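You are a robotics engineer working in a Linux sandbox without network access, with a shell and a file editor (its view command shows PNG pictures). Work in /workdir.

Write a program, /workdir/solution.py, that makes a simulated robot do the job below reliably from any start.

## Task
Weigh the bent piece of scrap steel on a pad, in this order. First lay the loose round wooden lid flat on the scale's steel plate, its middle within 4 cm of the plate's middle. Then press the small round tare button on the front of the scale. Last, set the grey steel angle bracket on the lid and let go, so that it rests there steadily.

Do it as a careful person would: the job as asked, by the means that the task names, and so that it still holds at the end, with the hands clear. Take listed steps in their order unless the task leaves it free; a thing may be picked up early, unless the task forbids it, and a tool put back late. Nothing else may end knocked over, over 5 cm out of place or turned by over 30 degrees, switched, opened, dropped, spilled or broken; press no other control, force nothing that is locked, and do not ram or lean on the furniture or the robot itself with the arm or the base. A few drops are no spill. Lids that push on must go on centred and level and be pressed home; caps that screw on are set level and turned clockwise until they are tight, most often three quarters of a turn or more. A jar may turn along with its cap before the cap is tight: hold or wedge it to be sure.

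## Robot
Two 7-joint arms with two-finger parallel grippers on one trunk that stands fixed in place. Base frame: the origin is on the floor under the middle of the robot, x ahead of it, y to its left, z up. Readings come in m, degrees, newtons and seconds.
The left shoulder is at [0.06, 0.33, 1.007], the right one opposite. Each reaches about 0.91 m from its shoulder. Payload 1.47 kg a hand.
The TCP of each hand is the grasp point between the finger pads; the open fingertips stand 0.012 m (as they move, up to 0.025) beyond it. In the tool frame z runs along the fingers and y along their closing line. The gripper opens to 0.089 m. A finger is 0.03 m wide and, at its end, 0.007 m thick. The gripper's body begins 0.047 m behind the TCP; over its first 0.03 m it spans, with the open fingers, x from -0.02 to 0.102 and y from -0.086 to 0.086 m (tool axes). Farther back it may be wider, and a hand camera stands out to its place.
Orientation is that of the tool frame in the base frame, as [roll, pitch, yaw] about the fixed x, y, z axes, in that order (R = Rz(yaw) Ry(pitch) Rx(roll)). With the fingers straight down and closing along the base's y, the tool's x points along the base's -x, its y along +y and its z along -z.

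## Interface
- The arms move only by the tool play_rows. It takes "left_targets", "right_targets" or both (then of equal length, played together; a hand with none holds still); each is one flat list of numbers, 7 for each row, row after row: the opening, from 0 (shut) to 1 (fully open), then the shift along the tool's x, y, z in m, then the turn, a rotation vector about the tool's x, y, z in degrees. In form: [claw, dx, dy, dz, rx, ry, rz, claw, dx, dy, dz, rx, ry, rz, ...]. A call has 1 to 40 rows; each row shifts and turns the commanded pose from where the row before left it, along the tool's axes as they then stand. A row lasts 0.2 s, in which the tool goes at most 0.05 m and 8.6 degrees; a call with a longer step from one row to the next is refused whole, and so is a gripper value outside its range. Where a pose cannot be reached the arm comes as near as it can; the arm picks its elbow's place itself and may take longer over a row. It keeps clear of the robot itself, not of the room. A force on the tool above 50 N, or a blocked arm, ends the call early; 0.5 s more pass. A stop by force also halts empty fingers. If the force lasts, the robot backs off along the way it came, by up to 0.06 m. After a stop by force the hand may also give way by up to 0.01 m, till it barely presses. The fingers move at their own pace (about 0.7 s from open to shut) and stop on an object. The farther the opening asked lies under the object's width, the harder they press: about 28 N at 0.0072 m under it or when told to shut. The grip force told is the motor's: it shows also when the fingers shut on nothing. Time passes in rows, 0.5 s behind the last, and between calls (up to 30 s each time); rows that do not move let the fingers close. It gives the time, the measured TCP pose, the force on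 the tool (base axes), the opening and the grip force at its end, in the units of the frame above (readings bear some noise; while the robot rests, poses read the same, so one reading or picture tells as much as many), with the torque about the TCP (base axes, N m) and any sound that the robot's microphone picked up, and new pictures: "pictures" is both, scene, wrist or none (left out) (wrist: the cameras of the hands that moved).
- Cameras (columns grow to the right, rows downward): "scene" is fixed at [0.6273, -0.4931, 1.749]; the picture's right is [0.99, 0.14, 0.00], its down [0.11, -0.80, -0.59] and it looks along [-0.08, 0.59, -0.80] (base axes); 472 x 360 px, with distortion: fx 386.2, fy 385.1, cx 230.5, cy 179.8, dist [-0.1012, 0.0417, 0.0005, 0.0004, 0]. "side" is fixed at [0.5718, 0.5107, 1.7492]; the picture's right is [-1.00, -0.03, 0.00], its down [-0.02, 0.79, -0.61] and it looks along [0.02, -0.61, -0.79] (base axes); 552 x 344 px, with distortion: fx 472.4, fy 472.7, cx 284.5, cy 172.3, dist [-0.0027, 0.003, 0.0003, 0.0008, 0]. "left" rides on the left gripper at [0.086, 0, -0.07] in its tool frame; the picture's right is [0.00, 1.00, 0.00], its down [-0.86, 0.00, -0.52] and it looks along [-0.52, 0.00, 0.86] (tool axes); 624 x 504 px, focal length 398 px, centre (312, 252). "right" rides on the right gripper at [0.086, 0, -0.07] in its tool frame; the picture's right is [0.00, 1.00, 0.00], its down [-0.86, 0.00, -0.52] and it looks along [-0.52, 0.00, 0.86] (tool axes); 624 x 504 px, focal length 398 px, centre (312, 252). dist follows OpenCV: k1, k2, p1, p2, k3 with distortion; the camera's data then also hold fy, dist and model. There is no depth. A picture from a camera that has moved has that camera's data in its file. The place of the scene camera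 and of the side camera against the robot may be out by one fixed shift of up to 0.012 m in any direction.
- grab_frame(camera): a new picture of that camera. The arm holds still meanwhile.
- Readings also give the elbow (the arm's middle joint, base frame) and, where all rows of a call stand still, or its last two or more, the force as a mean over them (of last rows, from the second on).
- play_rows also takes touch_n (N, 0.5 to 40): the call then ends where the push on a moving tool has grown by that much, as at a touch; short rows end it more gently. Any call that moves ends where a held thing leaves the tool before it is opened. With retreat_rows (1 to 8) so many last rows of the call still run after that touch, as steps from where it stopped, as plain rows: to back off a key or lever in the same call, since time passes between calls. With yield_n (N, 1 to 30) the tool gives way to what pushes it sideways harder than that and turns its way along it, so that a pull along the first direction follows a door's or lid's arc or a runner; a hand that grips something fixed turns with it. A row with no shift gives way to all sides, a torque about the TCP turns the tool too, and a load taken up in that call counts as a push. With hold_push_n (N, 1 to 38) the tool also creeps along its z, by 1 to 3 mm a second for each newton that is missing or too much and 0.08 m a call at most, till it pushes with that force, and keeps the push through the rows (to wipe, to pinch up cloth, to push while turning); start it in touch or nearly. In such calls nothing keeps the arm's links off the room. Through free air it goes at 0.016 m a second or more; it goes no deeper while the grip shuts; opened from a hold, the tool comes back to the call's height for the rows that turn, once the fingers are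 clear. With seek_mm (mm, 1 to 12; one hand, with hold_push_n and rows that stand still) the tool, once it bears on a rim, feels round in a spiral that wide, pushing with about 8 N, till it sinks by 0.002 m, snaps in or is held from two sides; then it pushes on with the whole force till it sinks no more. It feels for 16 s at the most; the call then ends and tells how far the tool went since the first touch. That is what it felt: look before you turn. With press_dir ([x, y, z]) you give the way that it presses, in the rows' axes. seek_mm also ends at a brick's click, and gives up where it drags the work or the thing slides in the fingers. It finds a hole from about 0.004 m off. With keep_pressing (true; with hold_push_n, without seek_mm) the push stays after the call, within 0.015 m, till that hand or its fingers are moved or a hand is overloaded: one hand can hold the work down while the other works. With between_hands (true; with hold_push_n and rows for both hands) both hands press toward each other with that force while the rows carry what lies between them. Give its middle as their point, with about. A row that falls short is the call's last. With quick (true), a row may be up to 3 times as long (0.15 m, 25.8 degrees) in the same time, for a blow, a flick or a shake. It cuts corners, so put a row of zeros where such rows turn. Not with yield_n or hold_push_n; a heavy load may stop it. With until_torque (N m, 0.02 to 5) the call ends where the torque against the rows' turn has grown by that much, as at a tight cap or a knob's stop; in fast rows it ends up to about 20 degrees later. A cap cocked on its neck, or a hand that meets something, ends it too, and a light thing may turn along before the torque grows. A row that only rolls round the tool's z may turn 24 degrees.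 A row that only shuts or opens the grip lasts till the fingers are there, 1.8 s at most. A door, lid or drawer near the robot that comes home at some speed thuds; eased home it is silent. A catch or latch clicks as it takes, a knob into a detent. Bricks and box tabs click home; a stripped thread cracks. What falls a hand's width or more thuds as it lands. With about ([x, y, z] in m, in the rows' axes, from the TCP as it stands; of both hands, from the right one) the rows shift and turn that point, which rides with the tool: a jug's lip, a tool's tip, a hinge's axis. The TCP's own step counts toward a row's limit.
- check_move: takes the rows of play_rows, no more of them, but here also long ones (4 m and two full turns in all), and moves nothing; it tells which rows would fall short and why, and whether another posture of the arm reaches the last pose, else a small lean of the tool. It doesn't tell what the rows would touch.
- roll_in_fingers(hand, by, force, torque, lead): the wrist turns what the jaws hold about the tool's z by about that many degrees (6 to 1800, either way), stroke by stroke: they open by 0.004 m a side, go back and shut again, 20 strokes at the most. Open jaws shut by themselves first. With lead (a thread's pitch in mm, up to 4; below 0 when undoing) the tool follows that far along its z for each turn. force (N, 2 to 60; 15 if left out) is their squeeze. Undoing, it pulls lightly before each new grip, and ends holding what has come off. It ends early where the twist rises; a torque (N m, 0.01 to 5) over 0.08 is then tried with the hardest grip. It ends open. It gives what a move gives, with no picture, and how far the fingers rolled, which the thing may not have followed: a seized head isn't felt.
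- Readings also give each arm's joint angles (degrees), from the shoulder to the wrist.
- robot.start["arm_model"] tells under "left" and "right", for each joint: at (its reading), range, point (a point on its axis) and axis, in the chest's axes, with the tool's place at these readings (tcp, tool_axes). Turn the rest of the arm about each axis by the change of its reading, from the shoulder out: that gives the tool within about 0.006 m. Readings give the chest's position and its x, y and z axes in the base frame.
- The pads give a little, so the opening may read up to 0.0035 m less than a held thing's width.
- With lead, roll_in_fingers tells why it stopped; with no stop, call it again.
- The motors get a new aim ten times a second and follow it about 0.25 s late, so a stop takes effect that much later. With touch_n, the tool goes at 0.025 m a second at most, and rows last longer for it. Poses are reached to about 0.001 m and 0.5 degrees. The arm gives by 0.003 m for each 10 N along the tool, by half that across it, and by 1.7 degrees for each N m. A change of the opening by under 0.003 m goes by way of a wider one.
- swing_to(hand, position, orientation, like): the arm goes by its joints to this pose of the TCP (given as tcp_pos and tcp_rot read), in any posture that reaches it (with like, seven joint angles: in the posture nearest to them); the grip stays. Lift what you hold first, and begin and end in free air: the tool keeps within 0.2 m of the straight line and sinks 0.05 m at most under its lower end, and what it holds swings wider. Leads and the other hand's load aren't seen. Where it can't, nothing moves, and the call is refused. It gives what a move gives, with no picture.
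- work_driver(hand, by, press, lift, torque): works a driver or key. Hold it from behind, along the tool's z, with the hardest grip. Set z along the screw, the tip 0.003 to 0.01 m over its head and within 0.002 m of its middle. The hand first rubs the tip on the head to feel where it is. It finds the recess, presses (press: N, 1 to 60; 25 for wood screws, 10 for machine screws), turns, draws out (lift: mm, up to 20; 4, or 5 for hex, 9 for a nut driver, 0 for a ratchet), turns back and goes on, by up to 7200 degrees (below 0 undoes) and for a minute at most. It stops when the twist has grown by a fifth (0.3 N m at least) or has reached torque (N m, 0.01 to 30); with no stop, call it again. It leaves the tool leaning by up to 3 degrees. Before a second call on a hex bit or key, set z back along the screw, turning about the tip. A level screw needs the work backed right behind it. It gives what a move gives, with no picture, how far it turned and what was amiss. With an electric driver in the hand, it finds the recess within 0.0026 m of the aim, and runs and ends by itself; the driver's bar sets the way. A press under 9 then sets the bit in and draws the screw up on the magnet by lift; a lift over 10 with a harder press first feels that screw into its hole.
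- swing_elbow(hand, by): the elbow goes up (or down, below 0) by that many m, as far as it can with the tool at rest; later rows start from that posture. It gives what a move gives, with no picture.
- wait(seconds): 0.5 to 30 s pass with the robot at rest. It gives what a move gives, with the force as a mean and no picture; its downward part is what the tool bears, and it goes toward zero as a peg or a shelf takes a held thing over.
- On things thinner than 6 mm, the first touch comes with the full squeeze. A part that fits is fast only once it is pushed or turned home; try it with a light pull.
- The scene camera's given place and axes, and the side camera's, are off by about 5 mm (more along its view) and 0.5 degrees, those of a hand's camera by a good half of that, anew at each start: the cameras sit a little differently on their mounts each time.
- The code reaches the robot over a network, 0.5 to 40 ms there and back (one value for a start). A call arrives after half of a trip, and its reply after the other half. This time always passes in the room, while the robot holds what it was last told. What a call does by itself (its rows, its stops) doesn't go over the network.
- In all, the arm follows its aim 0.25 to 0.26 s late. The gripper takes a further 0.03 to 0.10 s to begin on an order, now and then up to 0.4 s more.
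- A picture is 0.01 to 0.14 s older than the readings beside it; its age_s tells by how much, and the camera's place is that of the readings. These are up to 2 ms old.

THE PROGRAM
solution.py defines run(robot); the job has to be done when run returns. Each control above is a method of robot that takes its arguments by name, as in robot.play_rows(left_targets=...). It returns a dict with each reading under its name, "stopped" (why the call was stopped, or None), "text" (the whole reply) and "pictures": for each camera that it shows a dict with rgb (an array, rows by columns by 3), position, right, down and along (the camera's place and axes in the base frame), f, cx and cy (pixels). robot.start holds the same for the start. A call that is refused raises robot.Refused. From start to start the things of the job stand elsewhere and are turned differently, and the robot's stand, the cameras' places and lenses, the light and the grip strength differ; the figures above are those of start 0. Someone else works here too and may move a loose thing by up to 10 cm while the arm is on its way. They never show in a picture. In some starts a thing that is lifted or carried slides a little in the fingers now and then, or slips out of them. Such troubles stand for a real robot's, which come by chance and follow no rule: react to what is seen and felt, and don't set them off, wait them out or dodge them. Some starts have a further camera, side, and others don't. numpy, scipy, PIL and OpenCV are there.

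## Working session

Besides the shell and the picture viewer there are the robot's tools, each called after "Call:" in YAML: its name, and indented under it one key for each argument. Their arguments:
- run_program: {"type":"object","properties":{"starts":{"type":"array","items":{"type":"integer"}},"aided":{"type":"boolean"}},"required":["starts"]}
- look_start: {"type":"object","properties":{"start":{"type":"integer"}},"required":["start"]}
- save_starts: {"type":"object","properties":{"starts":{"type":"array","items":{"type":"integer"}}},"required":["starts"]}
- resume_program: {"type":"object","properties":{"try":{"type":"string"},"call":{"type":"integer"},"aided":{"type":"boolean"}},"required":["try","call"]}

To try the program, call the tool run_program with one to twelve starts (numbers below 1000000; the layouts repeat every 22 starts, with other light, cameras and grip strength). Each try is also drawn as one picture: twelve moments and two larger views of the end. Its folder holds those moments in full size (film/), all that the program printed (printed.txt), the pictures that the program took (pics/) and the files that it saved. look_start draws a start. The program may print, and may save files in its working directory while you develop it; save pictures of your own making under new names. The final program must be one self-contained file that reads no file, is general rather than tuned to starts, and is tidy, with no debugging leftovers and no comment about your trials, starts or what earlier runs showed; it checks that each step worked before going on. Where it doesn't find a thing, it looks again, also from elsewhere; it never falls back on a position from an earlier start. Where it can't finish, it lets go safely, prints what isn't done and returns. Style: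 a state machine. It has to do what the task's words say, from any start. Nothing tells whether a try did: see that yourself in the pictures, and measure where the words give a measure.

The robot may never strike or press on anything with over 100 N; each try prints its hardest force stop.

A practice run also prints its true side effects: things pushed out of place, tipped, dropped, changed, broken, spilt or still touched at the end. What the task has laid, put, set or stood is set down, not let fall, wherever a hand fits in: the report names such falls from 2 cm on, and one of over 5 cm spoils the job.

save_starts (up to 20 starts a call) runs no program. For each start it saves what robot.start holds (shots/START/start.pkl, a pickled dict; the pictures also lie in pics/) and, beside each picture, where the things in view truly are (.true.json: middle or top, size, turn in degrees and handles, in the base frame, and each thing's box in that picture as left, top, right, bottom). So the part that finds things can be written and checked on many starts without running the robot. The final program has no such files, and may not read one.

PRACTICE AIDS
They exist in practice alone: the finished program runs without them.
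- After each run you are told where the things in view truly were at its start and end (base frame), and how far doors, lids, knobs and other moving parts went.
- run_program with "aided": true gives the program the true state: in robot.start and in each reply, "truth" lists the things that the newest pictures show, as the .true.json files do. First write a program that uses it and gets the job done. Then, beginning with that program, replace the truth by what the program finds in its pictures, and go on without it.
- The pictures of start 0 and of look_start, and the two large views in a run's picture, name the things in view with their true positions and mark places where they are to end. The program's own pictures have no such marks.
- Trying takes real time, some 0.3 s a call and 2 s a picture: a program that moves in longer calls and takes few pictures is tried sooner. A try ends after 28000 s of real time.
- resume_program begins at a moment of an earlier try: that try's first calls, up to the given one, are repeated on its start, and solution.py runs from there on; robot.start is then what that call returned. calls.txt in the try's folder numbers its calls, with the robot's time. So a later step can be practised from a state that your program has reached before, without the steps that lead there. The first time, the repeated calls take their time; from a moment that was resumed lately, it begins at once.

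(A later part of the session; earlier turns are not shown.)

View /workdir/runs/017_start0/film.png

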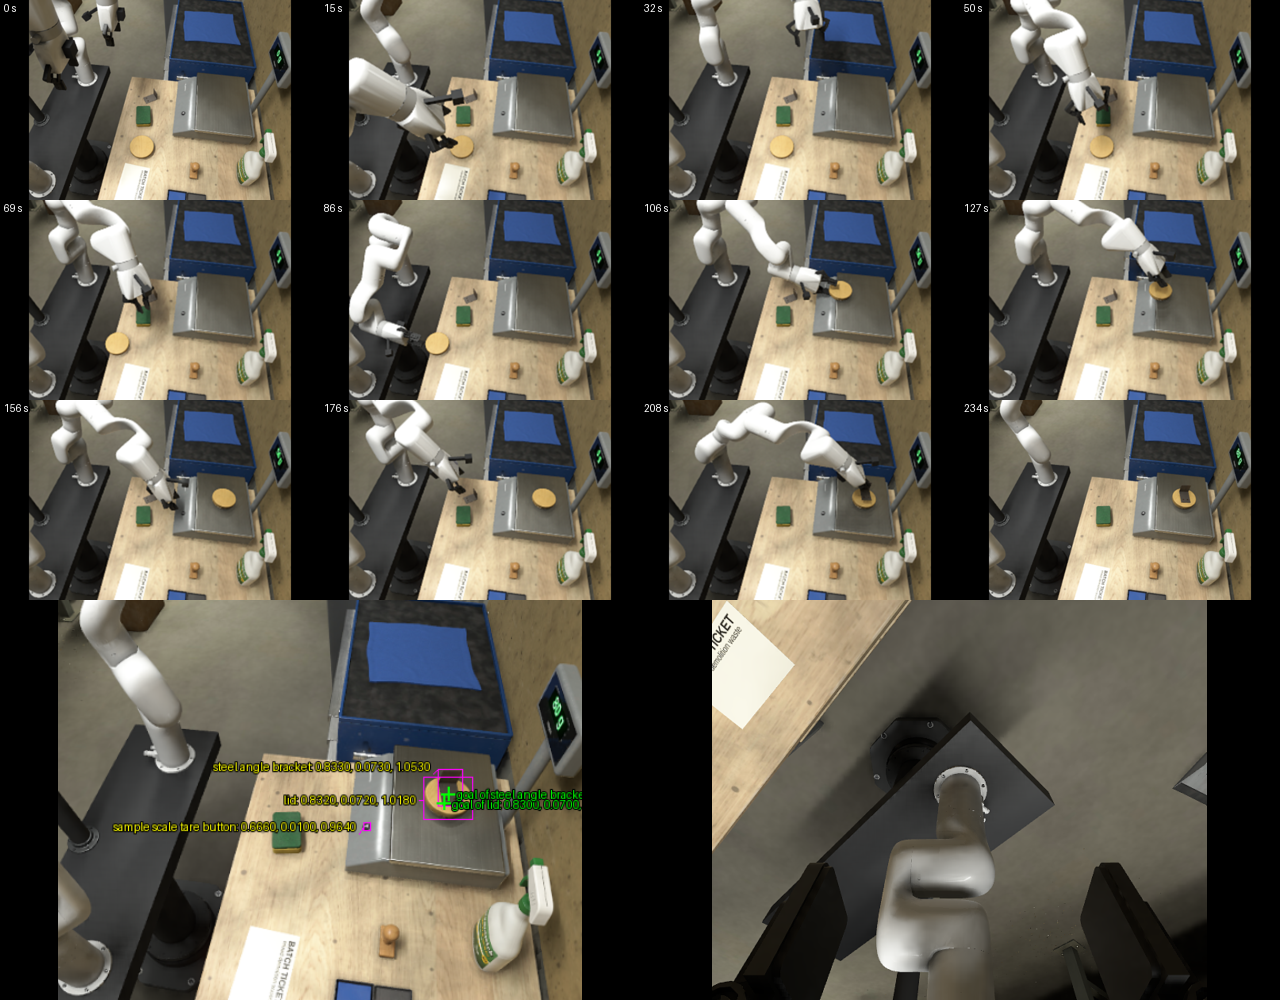

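```bash
cd /workdir/dev; wc -l parts/*.py wrap.py; cat parts/10_head.py parts/15_bracket.py parts/20_room.py
```

```text
  127 parts/10_head.py
   79 parts/15_bracket.py
   92 parts/20_room.py
  319 parts/30_arm.py
  186 parts/40_view.py
   37 parts/42_lid.py
   88 parts/44_bench.py
   92 parts/46_steel.py
  483 parts/50_job.py
   48 wrap.py
 1551 total
"""Weigh the steel bracket on the wooden lid: lid on the plate, tare, bracket on the lid.

The lid is wider than the jaws open. It is therefore slid until it overhangs the bench's edge,
pinched there by its two faces, laid on the plate's front edge and slid to the plate's middle.
"""
from collections import Counter
from dataclasses import dataclass, field
from functools import cached_property
from itertools import product

import cv2
import numpy as np
from scipy import ndimage, optimize
from scipy.spatial.transform import Rotation

UP = np.array([0.0, 0.0, 1.0])

# Sizes of the things (m). The scale's frame has its origin in the middle of the plate's top,
# x from its front to its back, y to the left and z up.
LID_RADIUS, LID_HEIGHT, LID_RIM = 0.05, 0.025, 0.014
PLATE_DEPTH, PLATE_WIDTH, PLATE_HEIGHT = 0.24, 0.32, 0.105
PANEL_FRONT, PANEL_WIDTH = -0.201, 0.298
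PANEL_SLOPE = 30.7
PANEL_NORMAL = np.array([-np.sin(np.radians(PANEL_SLOPE)), 0.0, np.cos(np.radians(PANEL_SLOPE))])
BUTTON = np.array([-0.165, -0.06, -0.0395])
BUTTON_RADIUS = 0.0085
LONG_LEG, SHORT_LEG, BRACKET_WIDTH, SHEET = 0.06, 0.045, 0.04, 0.002

# The gripper (m).
FULL_OPENING, FINGER_WIDTH, FINGER_END = 0.0886, 0.03, 0.007
CAMERA_PLACE, CAMERA_TILT = np.array([0.086, 0.0, -0.07]), 31.2


class Setback(Exception):
    """A step did not go as intended; the state machine looks again and retries."""


class NoWay(Setback):
    """The planner found no free way, and nothing has moved."""


# ------------------------------------------------------------------------------------ geometry

def unit(v):
    return v / np.linalg.norm(v)


def flat(v):
    return np.array([v[0], v[1], 0.0])


def at_height(p, z):
    return np.array([p[0], p[1], z])


def direction(heading):
    return np.array([np.cos(np.radians(heading)), np.sin(np.radians(heading)), 0.0])


def heading_of(v):
    return float(np.degrees(np.arctan2(v[1], v[0])))


def wrap(angle):
    return (angle + 180.0) % 360.0 - 180.0


def turn(axis, angle):
    return Rotation.from_rotvec(np.radians(angle) * np.asarray(axis, float)).as_matrix()


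def angle_between(first, second):
    return float(np.degrees(Rotation.from_matrix(first.T @ second).magnitude()))


def tool_axes(heading, tilt, roll=0.0):
    """Fingers tilted from straight down toward the heading; at roll 0 the camera is on top."""
    return turn(UP, heading) @ turn([0, 1, 0], -tilt) @ np.diag([1.0, -1.0, -1.0]) @ turn(UP, roll)


def tip_reach(opening):
    """How far the fingertips stand beyond the TCP."""
    return float(np.interp(opening, [0, 0.025, 0.045, 0.065, FULL_OPENING],
                           [0.0235, 0.025, 0.024, 0.020, 0.012]))


def tip_drop(axes, opening):
    """How far the lowest corner of the fingertips lies under the TCP."""
    return (-tip_reach(opening) * axes[2, 2] + FINGER_WIDTH / 2 * abs(axes[2, 0])
            + (opening / 2 + FINGER_END) * abs(axes[2, 1]))


def solid_distance(*faces):
    """Distance from a convex solid, given the signed distances from its faces."""
    faces = np.stack(faces)
    return np.where(faces.max(0) > 0, np.linalg.norm(np.maximum(faces, 0), axis=0), faces.max(0))


@dataclass
class Frame:
    origin: np.ndarray
    axes: np.ndarray

    def to_base(self, points):
        return np.asarray(points) @ self.axes.T + self.origin

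    def to_local(self, points):
        return (np.asarray(points) - self.origin) @ self.axes

    def compose(self, other):
        return Frame(self.to_base(other.origin), self.axes @ other.axes)

    def shifted(self, offset):
        return Frame(self.origin + offset, self.axes)

    def withdrawn(self, height):
        """A hand's pose raised by that height and, as far as its fingers slant, drawn back."""
        return self.shifted(height * (UP - 0.7 * flat(self.axes[:, 2])))

    @property
    def heading(self):
        return heading_of(self.axes[:, 0])


def level_frame(origin, heading):
    return Frame(np.asarray(origin, float), turn(UP, heading))



# --------------------------------------------------------------------------------- the bracket

@dataclass(frozen=True, eq=False)
class Rest:
    """One way in which the bracket can lie, in a level frame under its middle.

    The corners are the long leg's end, the fold and the short leg's end, first of one side, then of the other.
    A grasp is (middle between the fingertips' lowest edges, heading of the closing line, width held).
    """
    corners: np.ndarray
    grasps: tuple

    EDGES = np.array([(0, 3), (1, 4), (2, 5), (0, 1), (1, 2), (3, 4), (4, 5)])
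    LONG, SHORT = 0, 2

    def on_leg(self, leg, shares):
        """Points of a leg, each given as shares of its length, from the fold, and of its width."""
        return self.corners[1] + np.asarray(shares) @ (self.corners[[leg, 4]] - self.corners[1])

    def hides(self, points, camera):
        """Which of these points lie behind a leg, as the camera sees them."""
        hidden = np.zeros(len(points), bool)
        for leg in (self.LONG, self.SHORT):
            length, width = self.corners[[leg, 4]] - self.corners[1]
            to_leg = np.linalg.inv([length, width, unit(np.cross(length, width))])
            start, stop = (points - self.corners[1]) @ to_leg, (camera - self.corners[1]) @ to_leg
            through = start + (stop - start) * start[:, 2:] / (start[:, 2:] - stop[2])
            hidden |= (start[:, 2] * np.sign(stop[2]) < -1e-4) & (np.abs(through[:, :2] - 0.5) < 0.55).all(1)
        return hidden

    @cached_property
    def outline(self):
        return along_lines(self.corners[self.EDGES], 0.004)

    @cached_property
    def faces(self):
        shares = list(product((0.2, 0.5, 0.85), (0.25, 0.75)))
        return np.vstack([self.on_leg(leg, shares) for leg in (self.LONG, self.SHORT)])


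def upright_rest(profile, grasps):
    return Rest(np.array([(x, y, z) for y in (-BRACKET_WIDTH / 2, BRACKET_WIDTH / 2) for x, z in profile]), grasps)


def standing_rest(lying, standing):
    end = lying / 2
    profile = [(-end, SHEET / 2), (end - SHEET / 2, SHEET / 2), (end - SHEET / 2, standing)]
    return upright_rest(profile if lying == LONG_LEG else profile[::-1],
                        (((end - SHEET / 2, 0, 0.01), 0, SHEET), ((end - 0.006, 0, 0.008), 90, BRACKET_WIDTH)))


def tent_rest():
    span = np.hypot(LONG_LEG, SHORT_LEG)
    ridge = LONG_LEG ** 2 / span - span / 2
    return upright_rest([(-span / 2, 0), (ridge, LONG_LEG * SHORT_LEG / span), (span / 2, 0)],
                        (((ridge - 0.004, 0, 0.008), 90, BRACKET_WIDTH),))


def sideways_rest(side):
    x, y = LONG_LEG / 2, side * SHORT_LEG / 2
    corners = np.array([corner for z in (0, BRACKET_WIDTH) for corner in ((-x, y, z), (x, y, z), (x, -y, z))])
    return Rest(corners, (((-0.008, y, 0.01), 90, SHEET),))


RESTS = (standing_rest(LONG_LEG, SHORT_LEG), standing_rest(SHORT_LEG, LONG_LEG), tent_rest(),
         sideways_rest(1), sideways_rest(-1))


@dataclass
class Bracket:
    frame: Frame
    rest: Rest

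    def shown(self, points, camera):
        """These points of the bracket in the base frame; NaN for those that it hides from the camera."""
        hidden = self.rest.hides(points, self.frame.to_local(camera))
        return np.where(hidden[:, None], np.nan, self.frame.to_base(points))

# ------------------------------------------------------------------------------------ the room

class Room:
    """What has been seen of the bench, the scale and the other things on the bench."""

    LOW_THINGS = 0.035
    HEIGHT_BY_DEPTH = ([0.17, 0.19, 0.26, 0.28], [LOW_THINGS, 0.1, 0.1, 0.28])
    CELL = 0.005

    def __init__(self, edge):
        self.edge = edge      # frame on the bench's front edge, x pointing into the bench
        self.scale = None
        self.posts = []       # (foot, radius, height) of the lid or the bracket, where they are in the way
        self.grid = level_grid(edge.origin, 0.8, self.CELL)
        self.wood = (abs(edge.to_local(self.grid)[..., :2] - [0.12, 0]) < [0.1, 0.25]).all(2)   # mostly bare bench
        self.taken = np.zeros_like(self.wood)
        self.clutter = np.ones(self.taken.shape)   # distance from the things that are not to be touched

    @property
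    def top(self):
        return self.edge.origin[2]

    def unlike_bench(self, view):
        """How unlike the bare bench each pixel is; NaN where the scale stands."""
        body = [(x, side * PLATE_WIDTH / 2, z) for side in (-1, 1) for x, top in
                ((PANEL_FRONT, -0.06), (-PLATE_DEPTH / 2, 0), (PLATE_DEPTH / 2 + 0.06, 0)) for z in (-PLATE_HEIGHT, top)]
        return view.unlike(np.vstack([self.edge.origin, self.grid[self.wood][::5]]), view.cover(self.scale.to_base(body), 4))

    def map_clutter(self, views, bodies):
        """Notes where no view shows the bare bench; the bodies, each given by points round it, do not count."""
        seen, bare, known = (np.zeros_like(self.taken) for _ in range(3))
        for view in views:
            unlike = view.at(self.grid, self.unlike_bench(view))
            seen |= ~np.isnan(unlike)
            bare |= unlike < 1
            for body in bodies:
                known |= view.at(self.grid, view.cover(body, 6).astype(np.float32)) > 0
        depth = self.edge.to_local(self.grid)[..., 0]
        self.taken = ndimage.binary_opening(np.where(seen, ~bare, self.taken) & ~known & (depth > 0), np.ones((4, 4)))
        self.clutter = np.ones(depth.shape)
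        if self.taken.any():
            self.clutter = self.CELL * (ndimage.distance_transform_edt(~self.taken) - 0.5)
        self.wood = np.where(seen, bare & ~known & (abs(depth - 0.12) < 0.1), self.wood)

    def clutter_gap(self, points):
        """Distance from the loose things; those at the back of the bench are taken to be tall."""
        cells = np.moveaxis(points - self.grid[0, 0], -1, 0)[:2] / self.CELL
        height = np.interp(self.edge.to_local(points)[..., 0], *self.HEIGHT_BY_DEPTH)
        gap = solid_distance(ndimage.map_coordinates(self.clutter, cells, order=1, cval=1.0),
                             points[..., 2] - self.top - height)
        for foot, radius, height in self.posts:
            aside = np.linalg.norm(points[..., :2] - foot[:2], axis=-1) - radius
            gap = np.minimum(gap, solid_distance(aside, points[..., 2] - foot[2] - height))
        return gap

    def scale_gap(self, points):
        local = self.scale.to_local(points)
        x, y, z = np.moveaxis(local, -1, 0)
        plate = solid_distance(abs(x) - PLATE_DEPTH / 2, abs(y) - PLATE_WIDTH / 2, z)
        panel = solid_distance(PANEL_FRONT - x, x, abs(y) - PANEL_WIDTH / 2, z, (local - BUTTON) @ PANEL_NORMAL + 0.003)
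        button = np.linalg.norm(local - BUTTON, axis=-1) - BUTTON_RADIUS - 0.004
        display = solid_distance(0.1 - x, abs(y) - 0.11, z - 0.33)
        return np.minimum.reduce([plate, panel, button, display])

    def gap(self, points, wary=False):
        """Distance from everything; when wary, the whole bench counts as covered with low things."""
        x, _, z = np.moveaxis(self.edge.to_local(points), -1, 0)
        gaps = [solid_distance(-x, z), self.clutter_gap(points)]
        if wary:
            gaps.append(solid_distance(0.02 - x, z - self.LOW_THINGS))
        if self.scale is not None:
            back = self.edge.to_local(self.scale.to_base([0.18, 0, 0]))[0]
            gaps += [self.scale_gap(points), back - x]
        return np.minimum.reduce(gaps)

    def lane(self, start, goal):
        """The corners of a short way over the bench on which the lid touches nothing; or None."""
        steps = np.arange(-0.16, 0.161, 0.01)
        corners = (start + goal) / 2 + np.array(list(product(steps, steps, [0])))
        corners = corners[self.edge.to_local(corners)[:, 0] > self.edge.to_local(goal)[0]]
        corners = np.vstack([(start + goal) / 2, corners])
        ways = np.concatenate([np.linspace(start, corners, 20), np.linspace(corners, goal, 20)])
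        gaps = np.minimum(self.clutter_gap(ways), self.scale_gap(ways)) - LID_RADIUS
        least = gaps.min(0) - min(gaps[0, 0], 0)
        cost = (np.linalg.norm(np.diff(ways, axis=0), axis=2).sum(0)
                + np.clip(1 - gaps / 0.02, 0, None).mean(0) * 0.15 + 0.01 * (np.arange(len(corners)) > 0))
        cost[least < -0.002] = np.inf
        best = cost.argmin()
        if np.isinf(cost[best]) or gaps[-1, 0] < 0.004:
            return None
        return [start, corners[best], goal] if best else [start, goal]
```

```bash
cd /workdir/dev; cat parts/30_arm.py
```

```text
# ------------------------------------------------------------------------------ arms and routes

def hand_balls(opening):
    """Balls (x, y, z, radius; tool frame) that cover the hand. The first eight are the fingers."""
    half, tip = opening / 2, tip_reach(opening)
    bulge = np.interp(opening, [0, 0.025, 0.045, FULL_OPENING], [0.053, 0.063, 0.071, 0.086])
    bulge_z = np.interp(opening, [0, 0.045, FULL_OPENING], [-0.042, -0.05, -0.068])
    balls = [(x, s * (half + 0.005), tip - back, 0.006)
             for x, s, back in product((-0.01, 0.01), (-1, 1), (0.006, 0.025))]
    for s in (-1, 1):
        balls += [(0, s * (half + 0.004), tip - 0.045, 0.014), (0, s * (bulge - 0.009), bulge_z, 0.01),
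                  (0.012, s * 0.04, -0.057, 0.012), (-0.012, s * 0.04, -0.057, 0.012),
                  (0, s * 0.022, -0.09, 0.032), (0, s * 0.012, -0.13, 0.039),
                  (-0.039, s * 0.012, -0.092, 0.018), (-0.039, s * 0.012, -0.107, 0.018)]
    balls += [(0, 0, -0.068, 0.025), (0, 0, -0.165, 0.05), (0, 0, -0.21, 0.04), (0, 0, -0.255, 0.045),
              (0.094, 0, -0.079, 0.023), (0.06, 0, -0.105, 0.014)]
    return np.array(balls)


class Arm:
    """One arm: its kinematics, on batches of postures, and its moves."""

    LINK_RADII = np.array([0.085, 0.075, 0.065, 0.065, 0.06, 0.055, 0.05, 0.05, 0.055, 0.045, 0.045])

    def __init__(self, robot, side, readings):
        self.robot, self.side, self.readings = robot, side, readings
        model = robot.start["arm_model"][side]
        chest = Frame(np.array(readings["chest position"]), np.array(readings["chest axes"]).T)
        self.model_at = np.radians(model["at"])
        self.low, self.high = np.radians(model["range"]).T
        self.model_points = chest.to_base(model["point"])
        self.model_joints = np.array([unit(chest.axes @ axis) for axis in model["axis"]])
        self.model_tcp = chest.to_base(model["tcp"])
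        self.model_axes = Rotation.from_matrix(chest.axes @ np.array(model["tool_axes"]).T).as_matrix()
        self.shoulder = self.model_points[1]
        self.camera = HandCamera()
        self.aim = self.pose
        self.grip = self.opening if self.read("grasp_force") < 3 else 0.0

    def read(self, name):
        return np.array(self.readings[f"{self.side}_{name}"], float)

    @property
    def pose(self):
        return Frame(self.read("tcp_pos"),
                     Rotation.from_euler("xyz", self.read("tcp_rot"), degrees=True).as_matrix())

    @property
    def posture(self):
        return np.radians(self.read("joint angles"))

    @property
    def opening(self):
        return float(self.read("opening"))

    def picture(self):
        """What the hand's camera shows once the arm has come to rest."""
        self.readings.update(self.robot.wait(seconds=0.5))
        picture = self.robot.grab_frame(camera=self.side)["pictures"][self.side]
        return self.camera.view(picture, self.pose, self.opening)

    def forward(self, postures):
        """TCP, tool axes, joint points and joint axes of each posture."""
        rotation = np.tile(np.eye(3), (len(postures), 1, 1))
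        shift = np.zeros((len(postures), 3))
        points, joints = [], []
        for point, joint, angle in zip(self.model_points, self.model_joints, (postures - self.model_at).T):
            points.append(rotation @ point + shift)
            joints.append(rotation @ joint)
            cross, angle = np.cross(np.eye(3), joint), angle[:, None, None]
            rotation = rotation @ (np.eye(3) + np.sin(angle) * cross + (1 - np.cos(angle)) * (cross @ cross))
            shift = points[-1] - rotation @ point
        return (rotation @ self.model_tcp + shift, rotation @ self.model_axes,
                np.stack(points, 1), np.stack(joints, 1))

    def inverse(self, postures, origins, axes, rounds):
        """Least-motion steps toward the poses, as the robot takes them; also the error left."""
        for left in range(rounds, -1, -1):
            tcp, tool, points, joints = self.forward(postures)
            twist = Rotation.from_matrix(axes @ tool.transpose(0, 2, 1)).as_rotvec()
            error = np.hstack([origins - tcp, 0.25 * twist])
            if left:
                jt = np.concatenate([np.cross(joints, tcp[:, None] - points), 0.25 * joints], 2)
                step = (jt @ np.linalg.solve(jt.transpose(0, 2, 1) @ jt + 1e-4 * np.eye(6), error[..., None]))[..., 0]
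                step /= np.maximum(1, 2 * np.abs(step).max(1, keepdims=True))
                postures = np.clip(postures + step, self.low, self.high)
        return postures, np.linalg.norm(error, axis=1)

    def outline(self, postures, opening):
        """Centres of the balls round the links, then the centres and radii of those round the hand."""
        tcp, tool, points, joints = self.forward(postures)
        shoulder, elbow, wrist = points[:, 1], points[:, 3], points[:, 5]
        forearm = joints[:, 4] * np.sum((elbow - wrist) * joints[:, 4], 1, keepdims=True)
        links = [shoulder, (shoulder + elbow) / 2] + [elbow + side * joints[:, 3] for side in (-0.05, 0.05)]
        links += [wrist + share * forearm for share in (0.85, 0.65, 0.45, 0.25, 0.0)]
        links += [wrist + side * joints[:, 5] for side in (-0.05, 0.05)]
        balls = hand_balls(opening)
        return np.stack(links, 1), tcp[:, None] + balls[:, :3] @ tool.transpose(0, 2, 1), balls[:, 3]

    def rows_to(self, start, goal, step, spin):
        """Rows along a straight line, with a gentle start and stop where there are several."""
        shift = goal.origin - start.origin
        twist = Rotation.from_matrix(start.axes.T @ goal.axes).as_rotvec()
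        count = int(np.ceil(max(np.linalg.norm(shift) / step, np.degrees(np.linalg.norm(twist)) / spin, 1e-6)))
        shares = np.array([1.0] if count == 1 else [0.35, 0.65] + [1.0] * (count - 2) + [0.65, 0.35])
        shares /= shares.sum()
        rows = []
        for share, done in zip(shares, np.cumsum(shares) - shares):
            axes = start.axes @ Rotation.from_rotvec(twist * done).as_matrix()
            rows.append([self.grip / FULL_OPENING, *(axes.T @ shift * share), *np.degrees(twist * share)])
        return rows

    def play(self, rows, **options):
        """Plays rows in as few calls as possible; gives the reason of a stop, or None."""
        for first in range(0, len(rows), 40):
            values = np.array(rows[first:first + 40], float)
            values[:, 0] = values[:, 0].clip(0, 1)
            self.readings.update(self.robot.play_rows(**{f"{self.side}_targets": values.ravel().tolist()}, **options))
            if self.readings["stopped"]:
                self.aim = self.pose
                return self.readings["stopped"]
        return None

    def move(self, *goals, step=0.03, spin=6.0):
        """Goes through poses in free air."""
        rows = []
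        for start, goal in zip((self.aim, *goals), goals):
            rows += self.rows_to(start, goal, step, spin)
        self.aim = goals[-1]
        stop = self.play(rows)
        if stop:
            raise Setback(f"the {self.side} arm was stopped: {stop}")
        if np.linalg.norm(self.pose.origin - self.aim.origin) > 0.006 or angle_between(self.pose.axes, self.aim.axes) > 3:
            self.aim = self.pose
            raise Setback(f"the {self.side} arm fell short of its aim")

    def shift(self, offset, step=0.02):
        self.move(Frame(self.aim.origin + offset, self.aim.axes), step=step)

    def feel(self, offset, force, step=0.003):
        """Shifts slowly until the push grows by that force; tells whether it did."""
        goal = Frame(self.aim.origin + offset, self.aim.axes)
        rows = self.rows_to(self.aim, goal, step, 6.0)
        self.aim = goal
        return self.play(rows, touch_n=force) is not None

    def drag(self, points, force=6.0):
        """Keeps pressing downward while the TCP passes over these points, then lifts off."""
        stops = [Frame(at_height(point, self.aim.origin[2]), self.aim.axes) for point in points]
        rows = [[self.grip / FULL_OPENING, 0, 0, 0, 0, 0, 0]] * 4
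        for start, goal in zip((self.aim, *stops), stops):
            rows += self.rows_to(start, goal, 0.006, 6.0)
        stop = self.play(rows, hold_push_n=force, press_dir=(self.aim.axes.T @ -UP).tolist())
        stop = stop or self.play(self.rows_to(self.pose, self.pose.shifted(0.025 * UP), 0.01, 6.0))
        self.aim = self.pose
        if stop:
            raise Setback(f"the {self.side} arm was stopped: {stop}")

    def set_grip(self, opening, rows=1):
        """Opens or shuts the fingers, evenly over so many rows, and lets them arrive."""
        openings = [*np.linspace(self.grip, opening, rows + 1)[1:], opening, opening]
        self.grip = opening
        self.play([[width / FULL_OPENING, 0, 0, 0, 0, 0, 0] for width in openings])

    def can_follow(self, goals):
        """Asks the robot whether it can go through these poses from where it is."""
        rows = []
        for start, goal in zip((self.aim, *goals), goals):
            rows += self.rows_to(start, goal, 4.0, 360.0)
        values = np.array(rows, float)
        values[:, 0] = values[:, 0].clip(0, 1)
        answer = self.robot.check_move(**{f"{self.side}_targets": values.ravel().tolist()})
        return "every row is in reach" in answer["text"]

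    def swing(self, posture, goal=None):
        """Goes by the joints to a posture, in stretches that keep the tool near a straight line."""
        start = self.posture
        for count in range(1, 9):
            tcp = self.forward(np.linspace(start, posture, 2 * count + 1))[0]
            bow = tcp[1::2] - (tcp[:-1:2] + tcp[2::2]) / 2
            if np.linalg.norm(bow, axis=1).max() < 0.09 and bow[:, 2].min() > -0.03:
                break
        stops = np.linspace(start, posture, count + 1)[1:]
        poses = [Frame(*pose) for pose in zip(*self.forward(stops)[:2])]
        for like, pose in zip(stops, poses[:-1] + [goal or poses[-1]]):
            angles = Rotation.from_matrix(pose.axes).as_euler("xyz", degrees=True)
            self.readings.update(self.robot.swing_to(hand=self.side, position=pose.origin.tolist(),
                                                     orientation=angles.tolist(), like=np.degrees(like).tolist()))
            self.aim = pose
            if self.readings["stopped"]:
                self.aim = self.pose
                raise Setback(f"the {self.side} arm was stopped: {self.readings['stopped']}")

    @cached_property
    def parked(self):
        """The posture in which the arm is high up, to its side and out of the other's way."""
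        outward = np.sign(self.shoulder[1])
        origin = self.shoulder + [0.2, 0.2 * outward, 0.32]
        seed = np.radians([[-45.0, -20, 0, 65, 0, 115, 0]])
        return self.inverse(seed, origin, tool_axes(45 * outward, 0), 40)[0][0]

    @cached_property
    def parked_balls(self):
        links, hand, _ = self.outline(self.parked[None], FULL_OPENING)
        return [*zip(links[0, :9], self.LINK_RADII), (hand[0, -6], 0.11), (hand[0, -4], 0.06)]


@dataclass
class Route:
    """Poses that one hand goes through; the first is in free air and is reached by a swing."""
    arm: Arm
    poses: list
    opening: float
    cost: float = 0.0
    notes: dict = field(default_factory=dict)


class Planner:
    """Finds the route and the posture that keep best clear of the room, the robot and the joints' ends."""

    SEEDS = np.radians(list(product((-110, -40, 40, 110), (-45, 35), (-70, 0, 70), [110], (-90, 90), [30], (-90, 90))))
    POLE, POLE_RADIUS = np.array([-0.09, 0.0]), 0.025
    HEAD, HEAD_RADIUS = np.array([-0.08, 0.0, 1.54]), 0.12
    STAND_FRONT, STAND_TOP = 0.16, 0.74

    def __init__(self, arms):
        self.arms, self.room = arms, None

    def room_to_spare(self, arm, postures, opening):
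        """For each posture the least gap to anything, less the margin wanted there.

        Gaps round the hand count several times over, as its outline is known more closely.
        """
        links, hand, hand_radii = arm.outline(postures, opening)
        balls = np.concatenate([links[:, 1:], hand[:, 8:]], 1)
        radii = np.concatenate([arm.LINK_RADII[1:], hand_radii[8:]])
        far, far_radii = balls[:, 4:], radii[4:]
        gaps = [np.linalg.norm(balls[..., :2] - self.POLE, axis=2) - self.POLE_RADIUS - radii - 0.015,
                np.linalg.norm(balls - self.HEAD, axis=2) - self.HEAD_RADIUS - radii,
                solid_distance(balls[..., 0] - self.STAND_FRONT, balls[..., 2] - self.STAND_TOP) - radii - 0.015,
                np.linalg.norm(hand[:, 8:] - links[:, 1:2], axis=2) - hand_radii[8:] - arm.LINK_RADII[1] - 0.005]
        for each in self.arms:
            column = np.linalg.norm(far[..., :2] - each.shoulder[:2], axis=2) - 0.065
            gaps.append(solid_distance(column, far[..., 2] - each.shoulder[2] - 0.05) - far_radii - 0.02)
            if each is not arm:
                gaps += [np.linalg.norm(balls - centre, axis=2) - radii - radius - 0.035
                         for centre, radius in each.parked_balls]
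        if self.room:
            gaps += [self.room.gap(links[:, 2:], wary=True) - arm.LINK_RADII[2:] - 0.01,
                     3 * (self.room.gap(hand[:, 8:]) - hand_radii[8:] - 0.004),
                     4 * (self.room.clutter_gap(hand[:, :8]) - hand_radii[:8] - 0.002)]
        return np.concatenate(gaps, 1).min(1)

    def swing_path(self, arm, goal):
        """Postures to swing through to the goal, with the fingers well above the work; or None."""
        start = arm.posture
        ends = np.array([start, goal])
        lowest = arm.forward(ends)[0][:, 2].min()
        if self.room:
            lowest = min(lowest, self.room.top + 0.2)
        wanted = min(0.01, self.room_to_spare(arm, ends, FULL_OPENING).min() - 0.002)
        random = np.random.default_rng(0)
        for spread in (0.0, 0.25, 0.5, 0.9):
            stops = (start + goal) / 2 + spread * random.normal(size=(200 if spread else 1, 7))
            stops = np.clip(stops, arm.low + 0.1, arm.high - 0.1)
            postures = np.concatenate([np.linspace(start, stops, 20), np.linspace(stops, goal, 20)]).reshape(-1, 7)
            tcp = arm.forward(postures)[0]
            free = (self.room_to_spare(arm, postures, FULL_OPENING) > wanted) & (tcp[:, 2] > lowest - 0.02)
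            if self.room and self.room.scale:
                free &= self.room.scale_gap(tcp) > 0.07
            free = free.reshape(40, -1).all(0)
            if free.any():
                length = np.linalg.norm(np.diff(tcp.reshape(40, -1, 3), axis=0), axis=2).sum(0)
                return [stops[free][length[free].argmin()], goal] if spread else [goal]
        return None

    def follow(self, arm, routes, from_here):
        """Plays the routes on the model from many postures; gives (cost, route, first posture)."""
        seeds = arm.posture[None] if from_here else np.vstack([arm.posture, self.SEEDS])
        which = np.repeat(np.arange(len(routes)), len(seeds))
        origins = np.array([[pose.origin for pose in route.poses] for route in routes])
        axes = np.array([[pose.axes for pose in route.poses] for route in routes])
        opening = max(route.opening for route in routes)
        first, error = arm.inverse(np.tile(seeds, (len(routes), 1)), origins[which, 0], axes[which, 0], 16)
        keep = np.unique(np.column_stack([which, np.round(first / 0.5), error < 1e-3]), axis=0, return_index=True)[1]
        keep = keep[error[keep] < 1e-3]
        which, first = which[keep], first[keep]
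        postures, worst = first, np.zeros(len(which))
        for leg in range(origins.shape[1] - 1):
            shift = origins[:, leg + 1] - origins[:, leg]
            twist = Rotation.from_matrix(axes[:, leg].transpose(0, 2, 1) @ axes[:, leg + 1]).as_rotvec()
            length = np.linalg.norm(shift, axis=1) + 0.25 * np.linalg.norm(twist, axis=1)
            count = int(length.max() / 0.03) + 1
            for share in np.linspace(0, 1, count + 1)[1:]:
                if not len(which):
                    return []
                moved, error = arm.inverse(postures, origins[which, leg] + share * shift[which],
                                           axes[which, leg] @ Rotation.from_rotvec(share * twist[which]).as_matrix(), 3)
                haste = np.abs(moved - postures).max(1) / (length[which] / count + 0.002)
                slack = np.degrees(np.minimum(moved - arm.low, arm.high - moved).min(1))
                spare = self.room_to_spare(arm, moved, opening)
                strain = (np.clip(1 - spare / 0.04, 0, None) ** 2 * 3 + np.clip(1 - slack / 20, 0, None) ** 2 * 2
                          + np.clip(haste / 10 - 0.6, 0, None) ** 2)
                keep = (error < 1e-3) & (spare > 0) & (slack > 3) & (haste < 25)
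                which, first, postures = which[keep], first[keep], moved[keep]
                worst = np.maximum(worst, strain)[keep]
        travel = np.abs(first - arm.posture) @ [0.15, 0.15, 0.12, 0.1, 0.08, 0.08, 0.05]
        return [(routes[index].cost + cost, routes[index], posture)
                for index, cost, posture in zip(which, worst + travel, first)]

    def rank(self, routes, from_here=False):
        ranked = []
        for arm in self.arms:
            own = [route for route in routes if route.arm is arm]
            if own:
                ranked += self.follow(arm, own, from_here)
        return sorted(ranked, key=lambda entry: entry[0])
```

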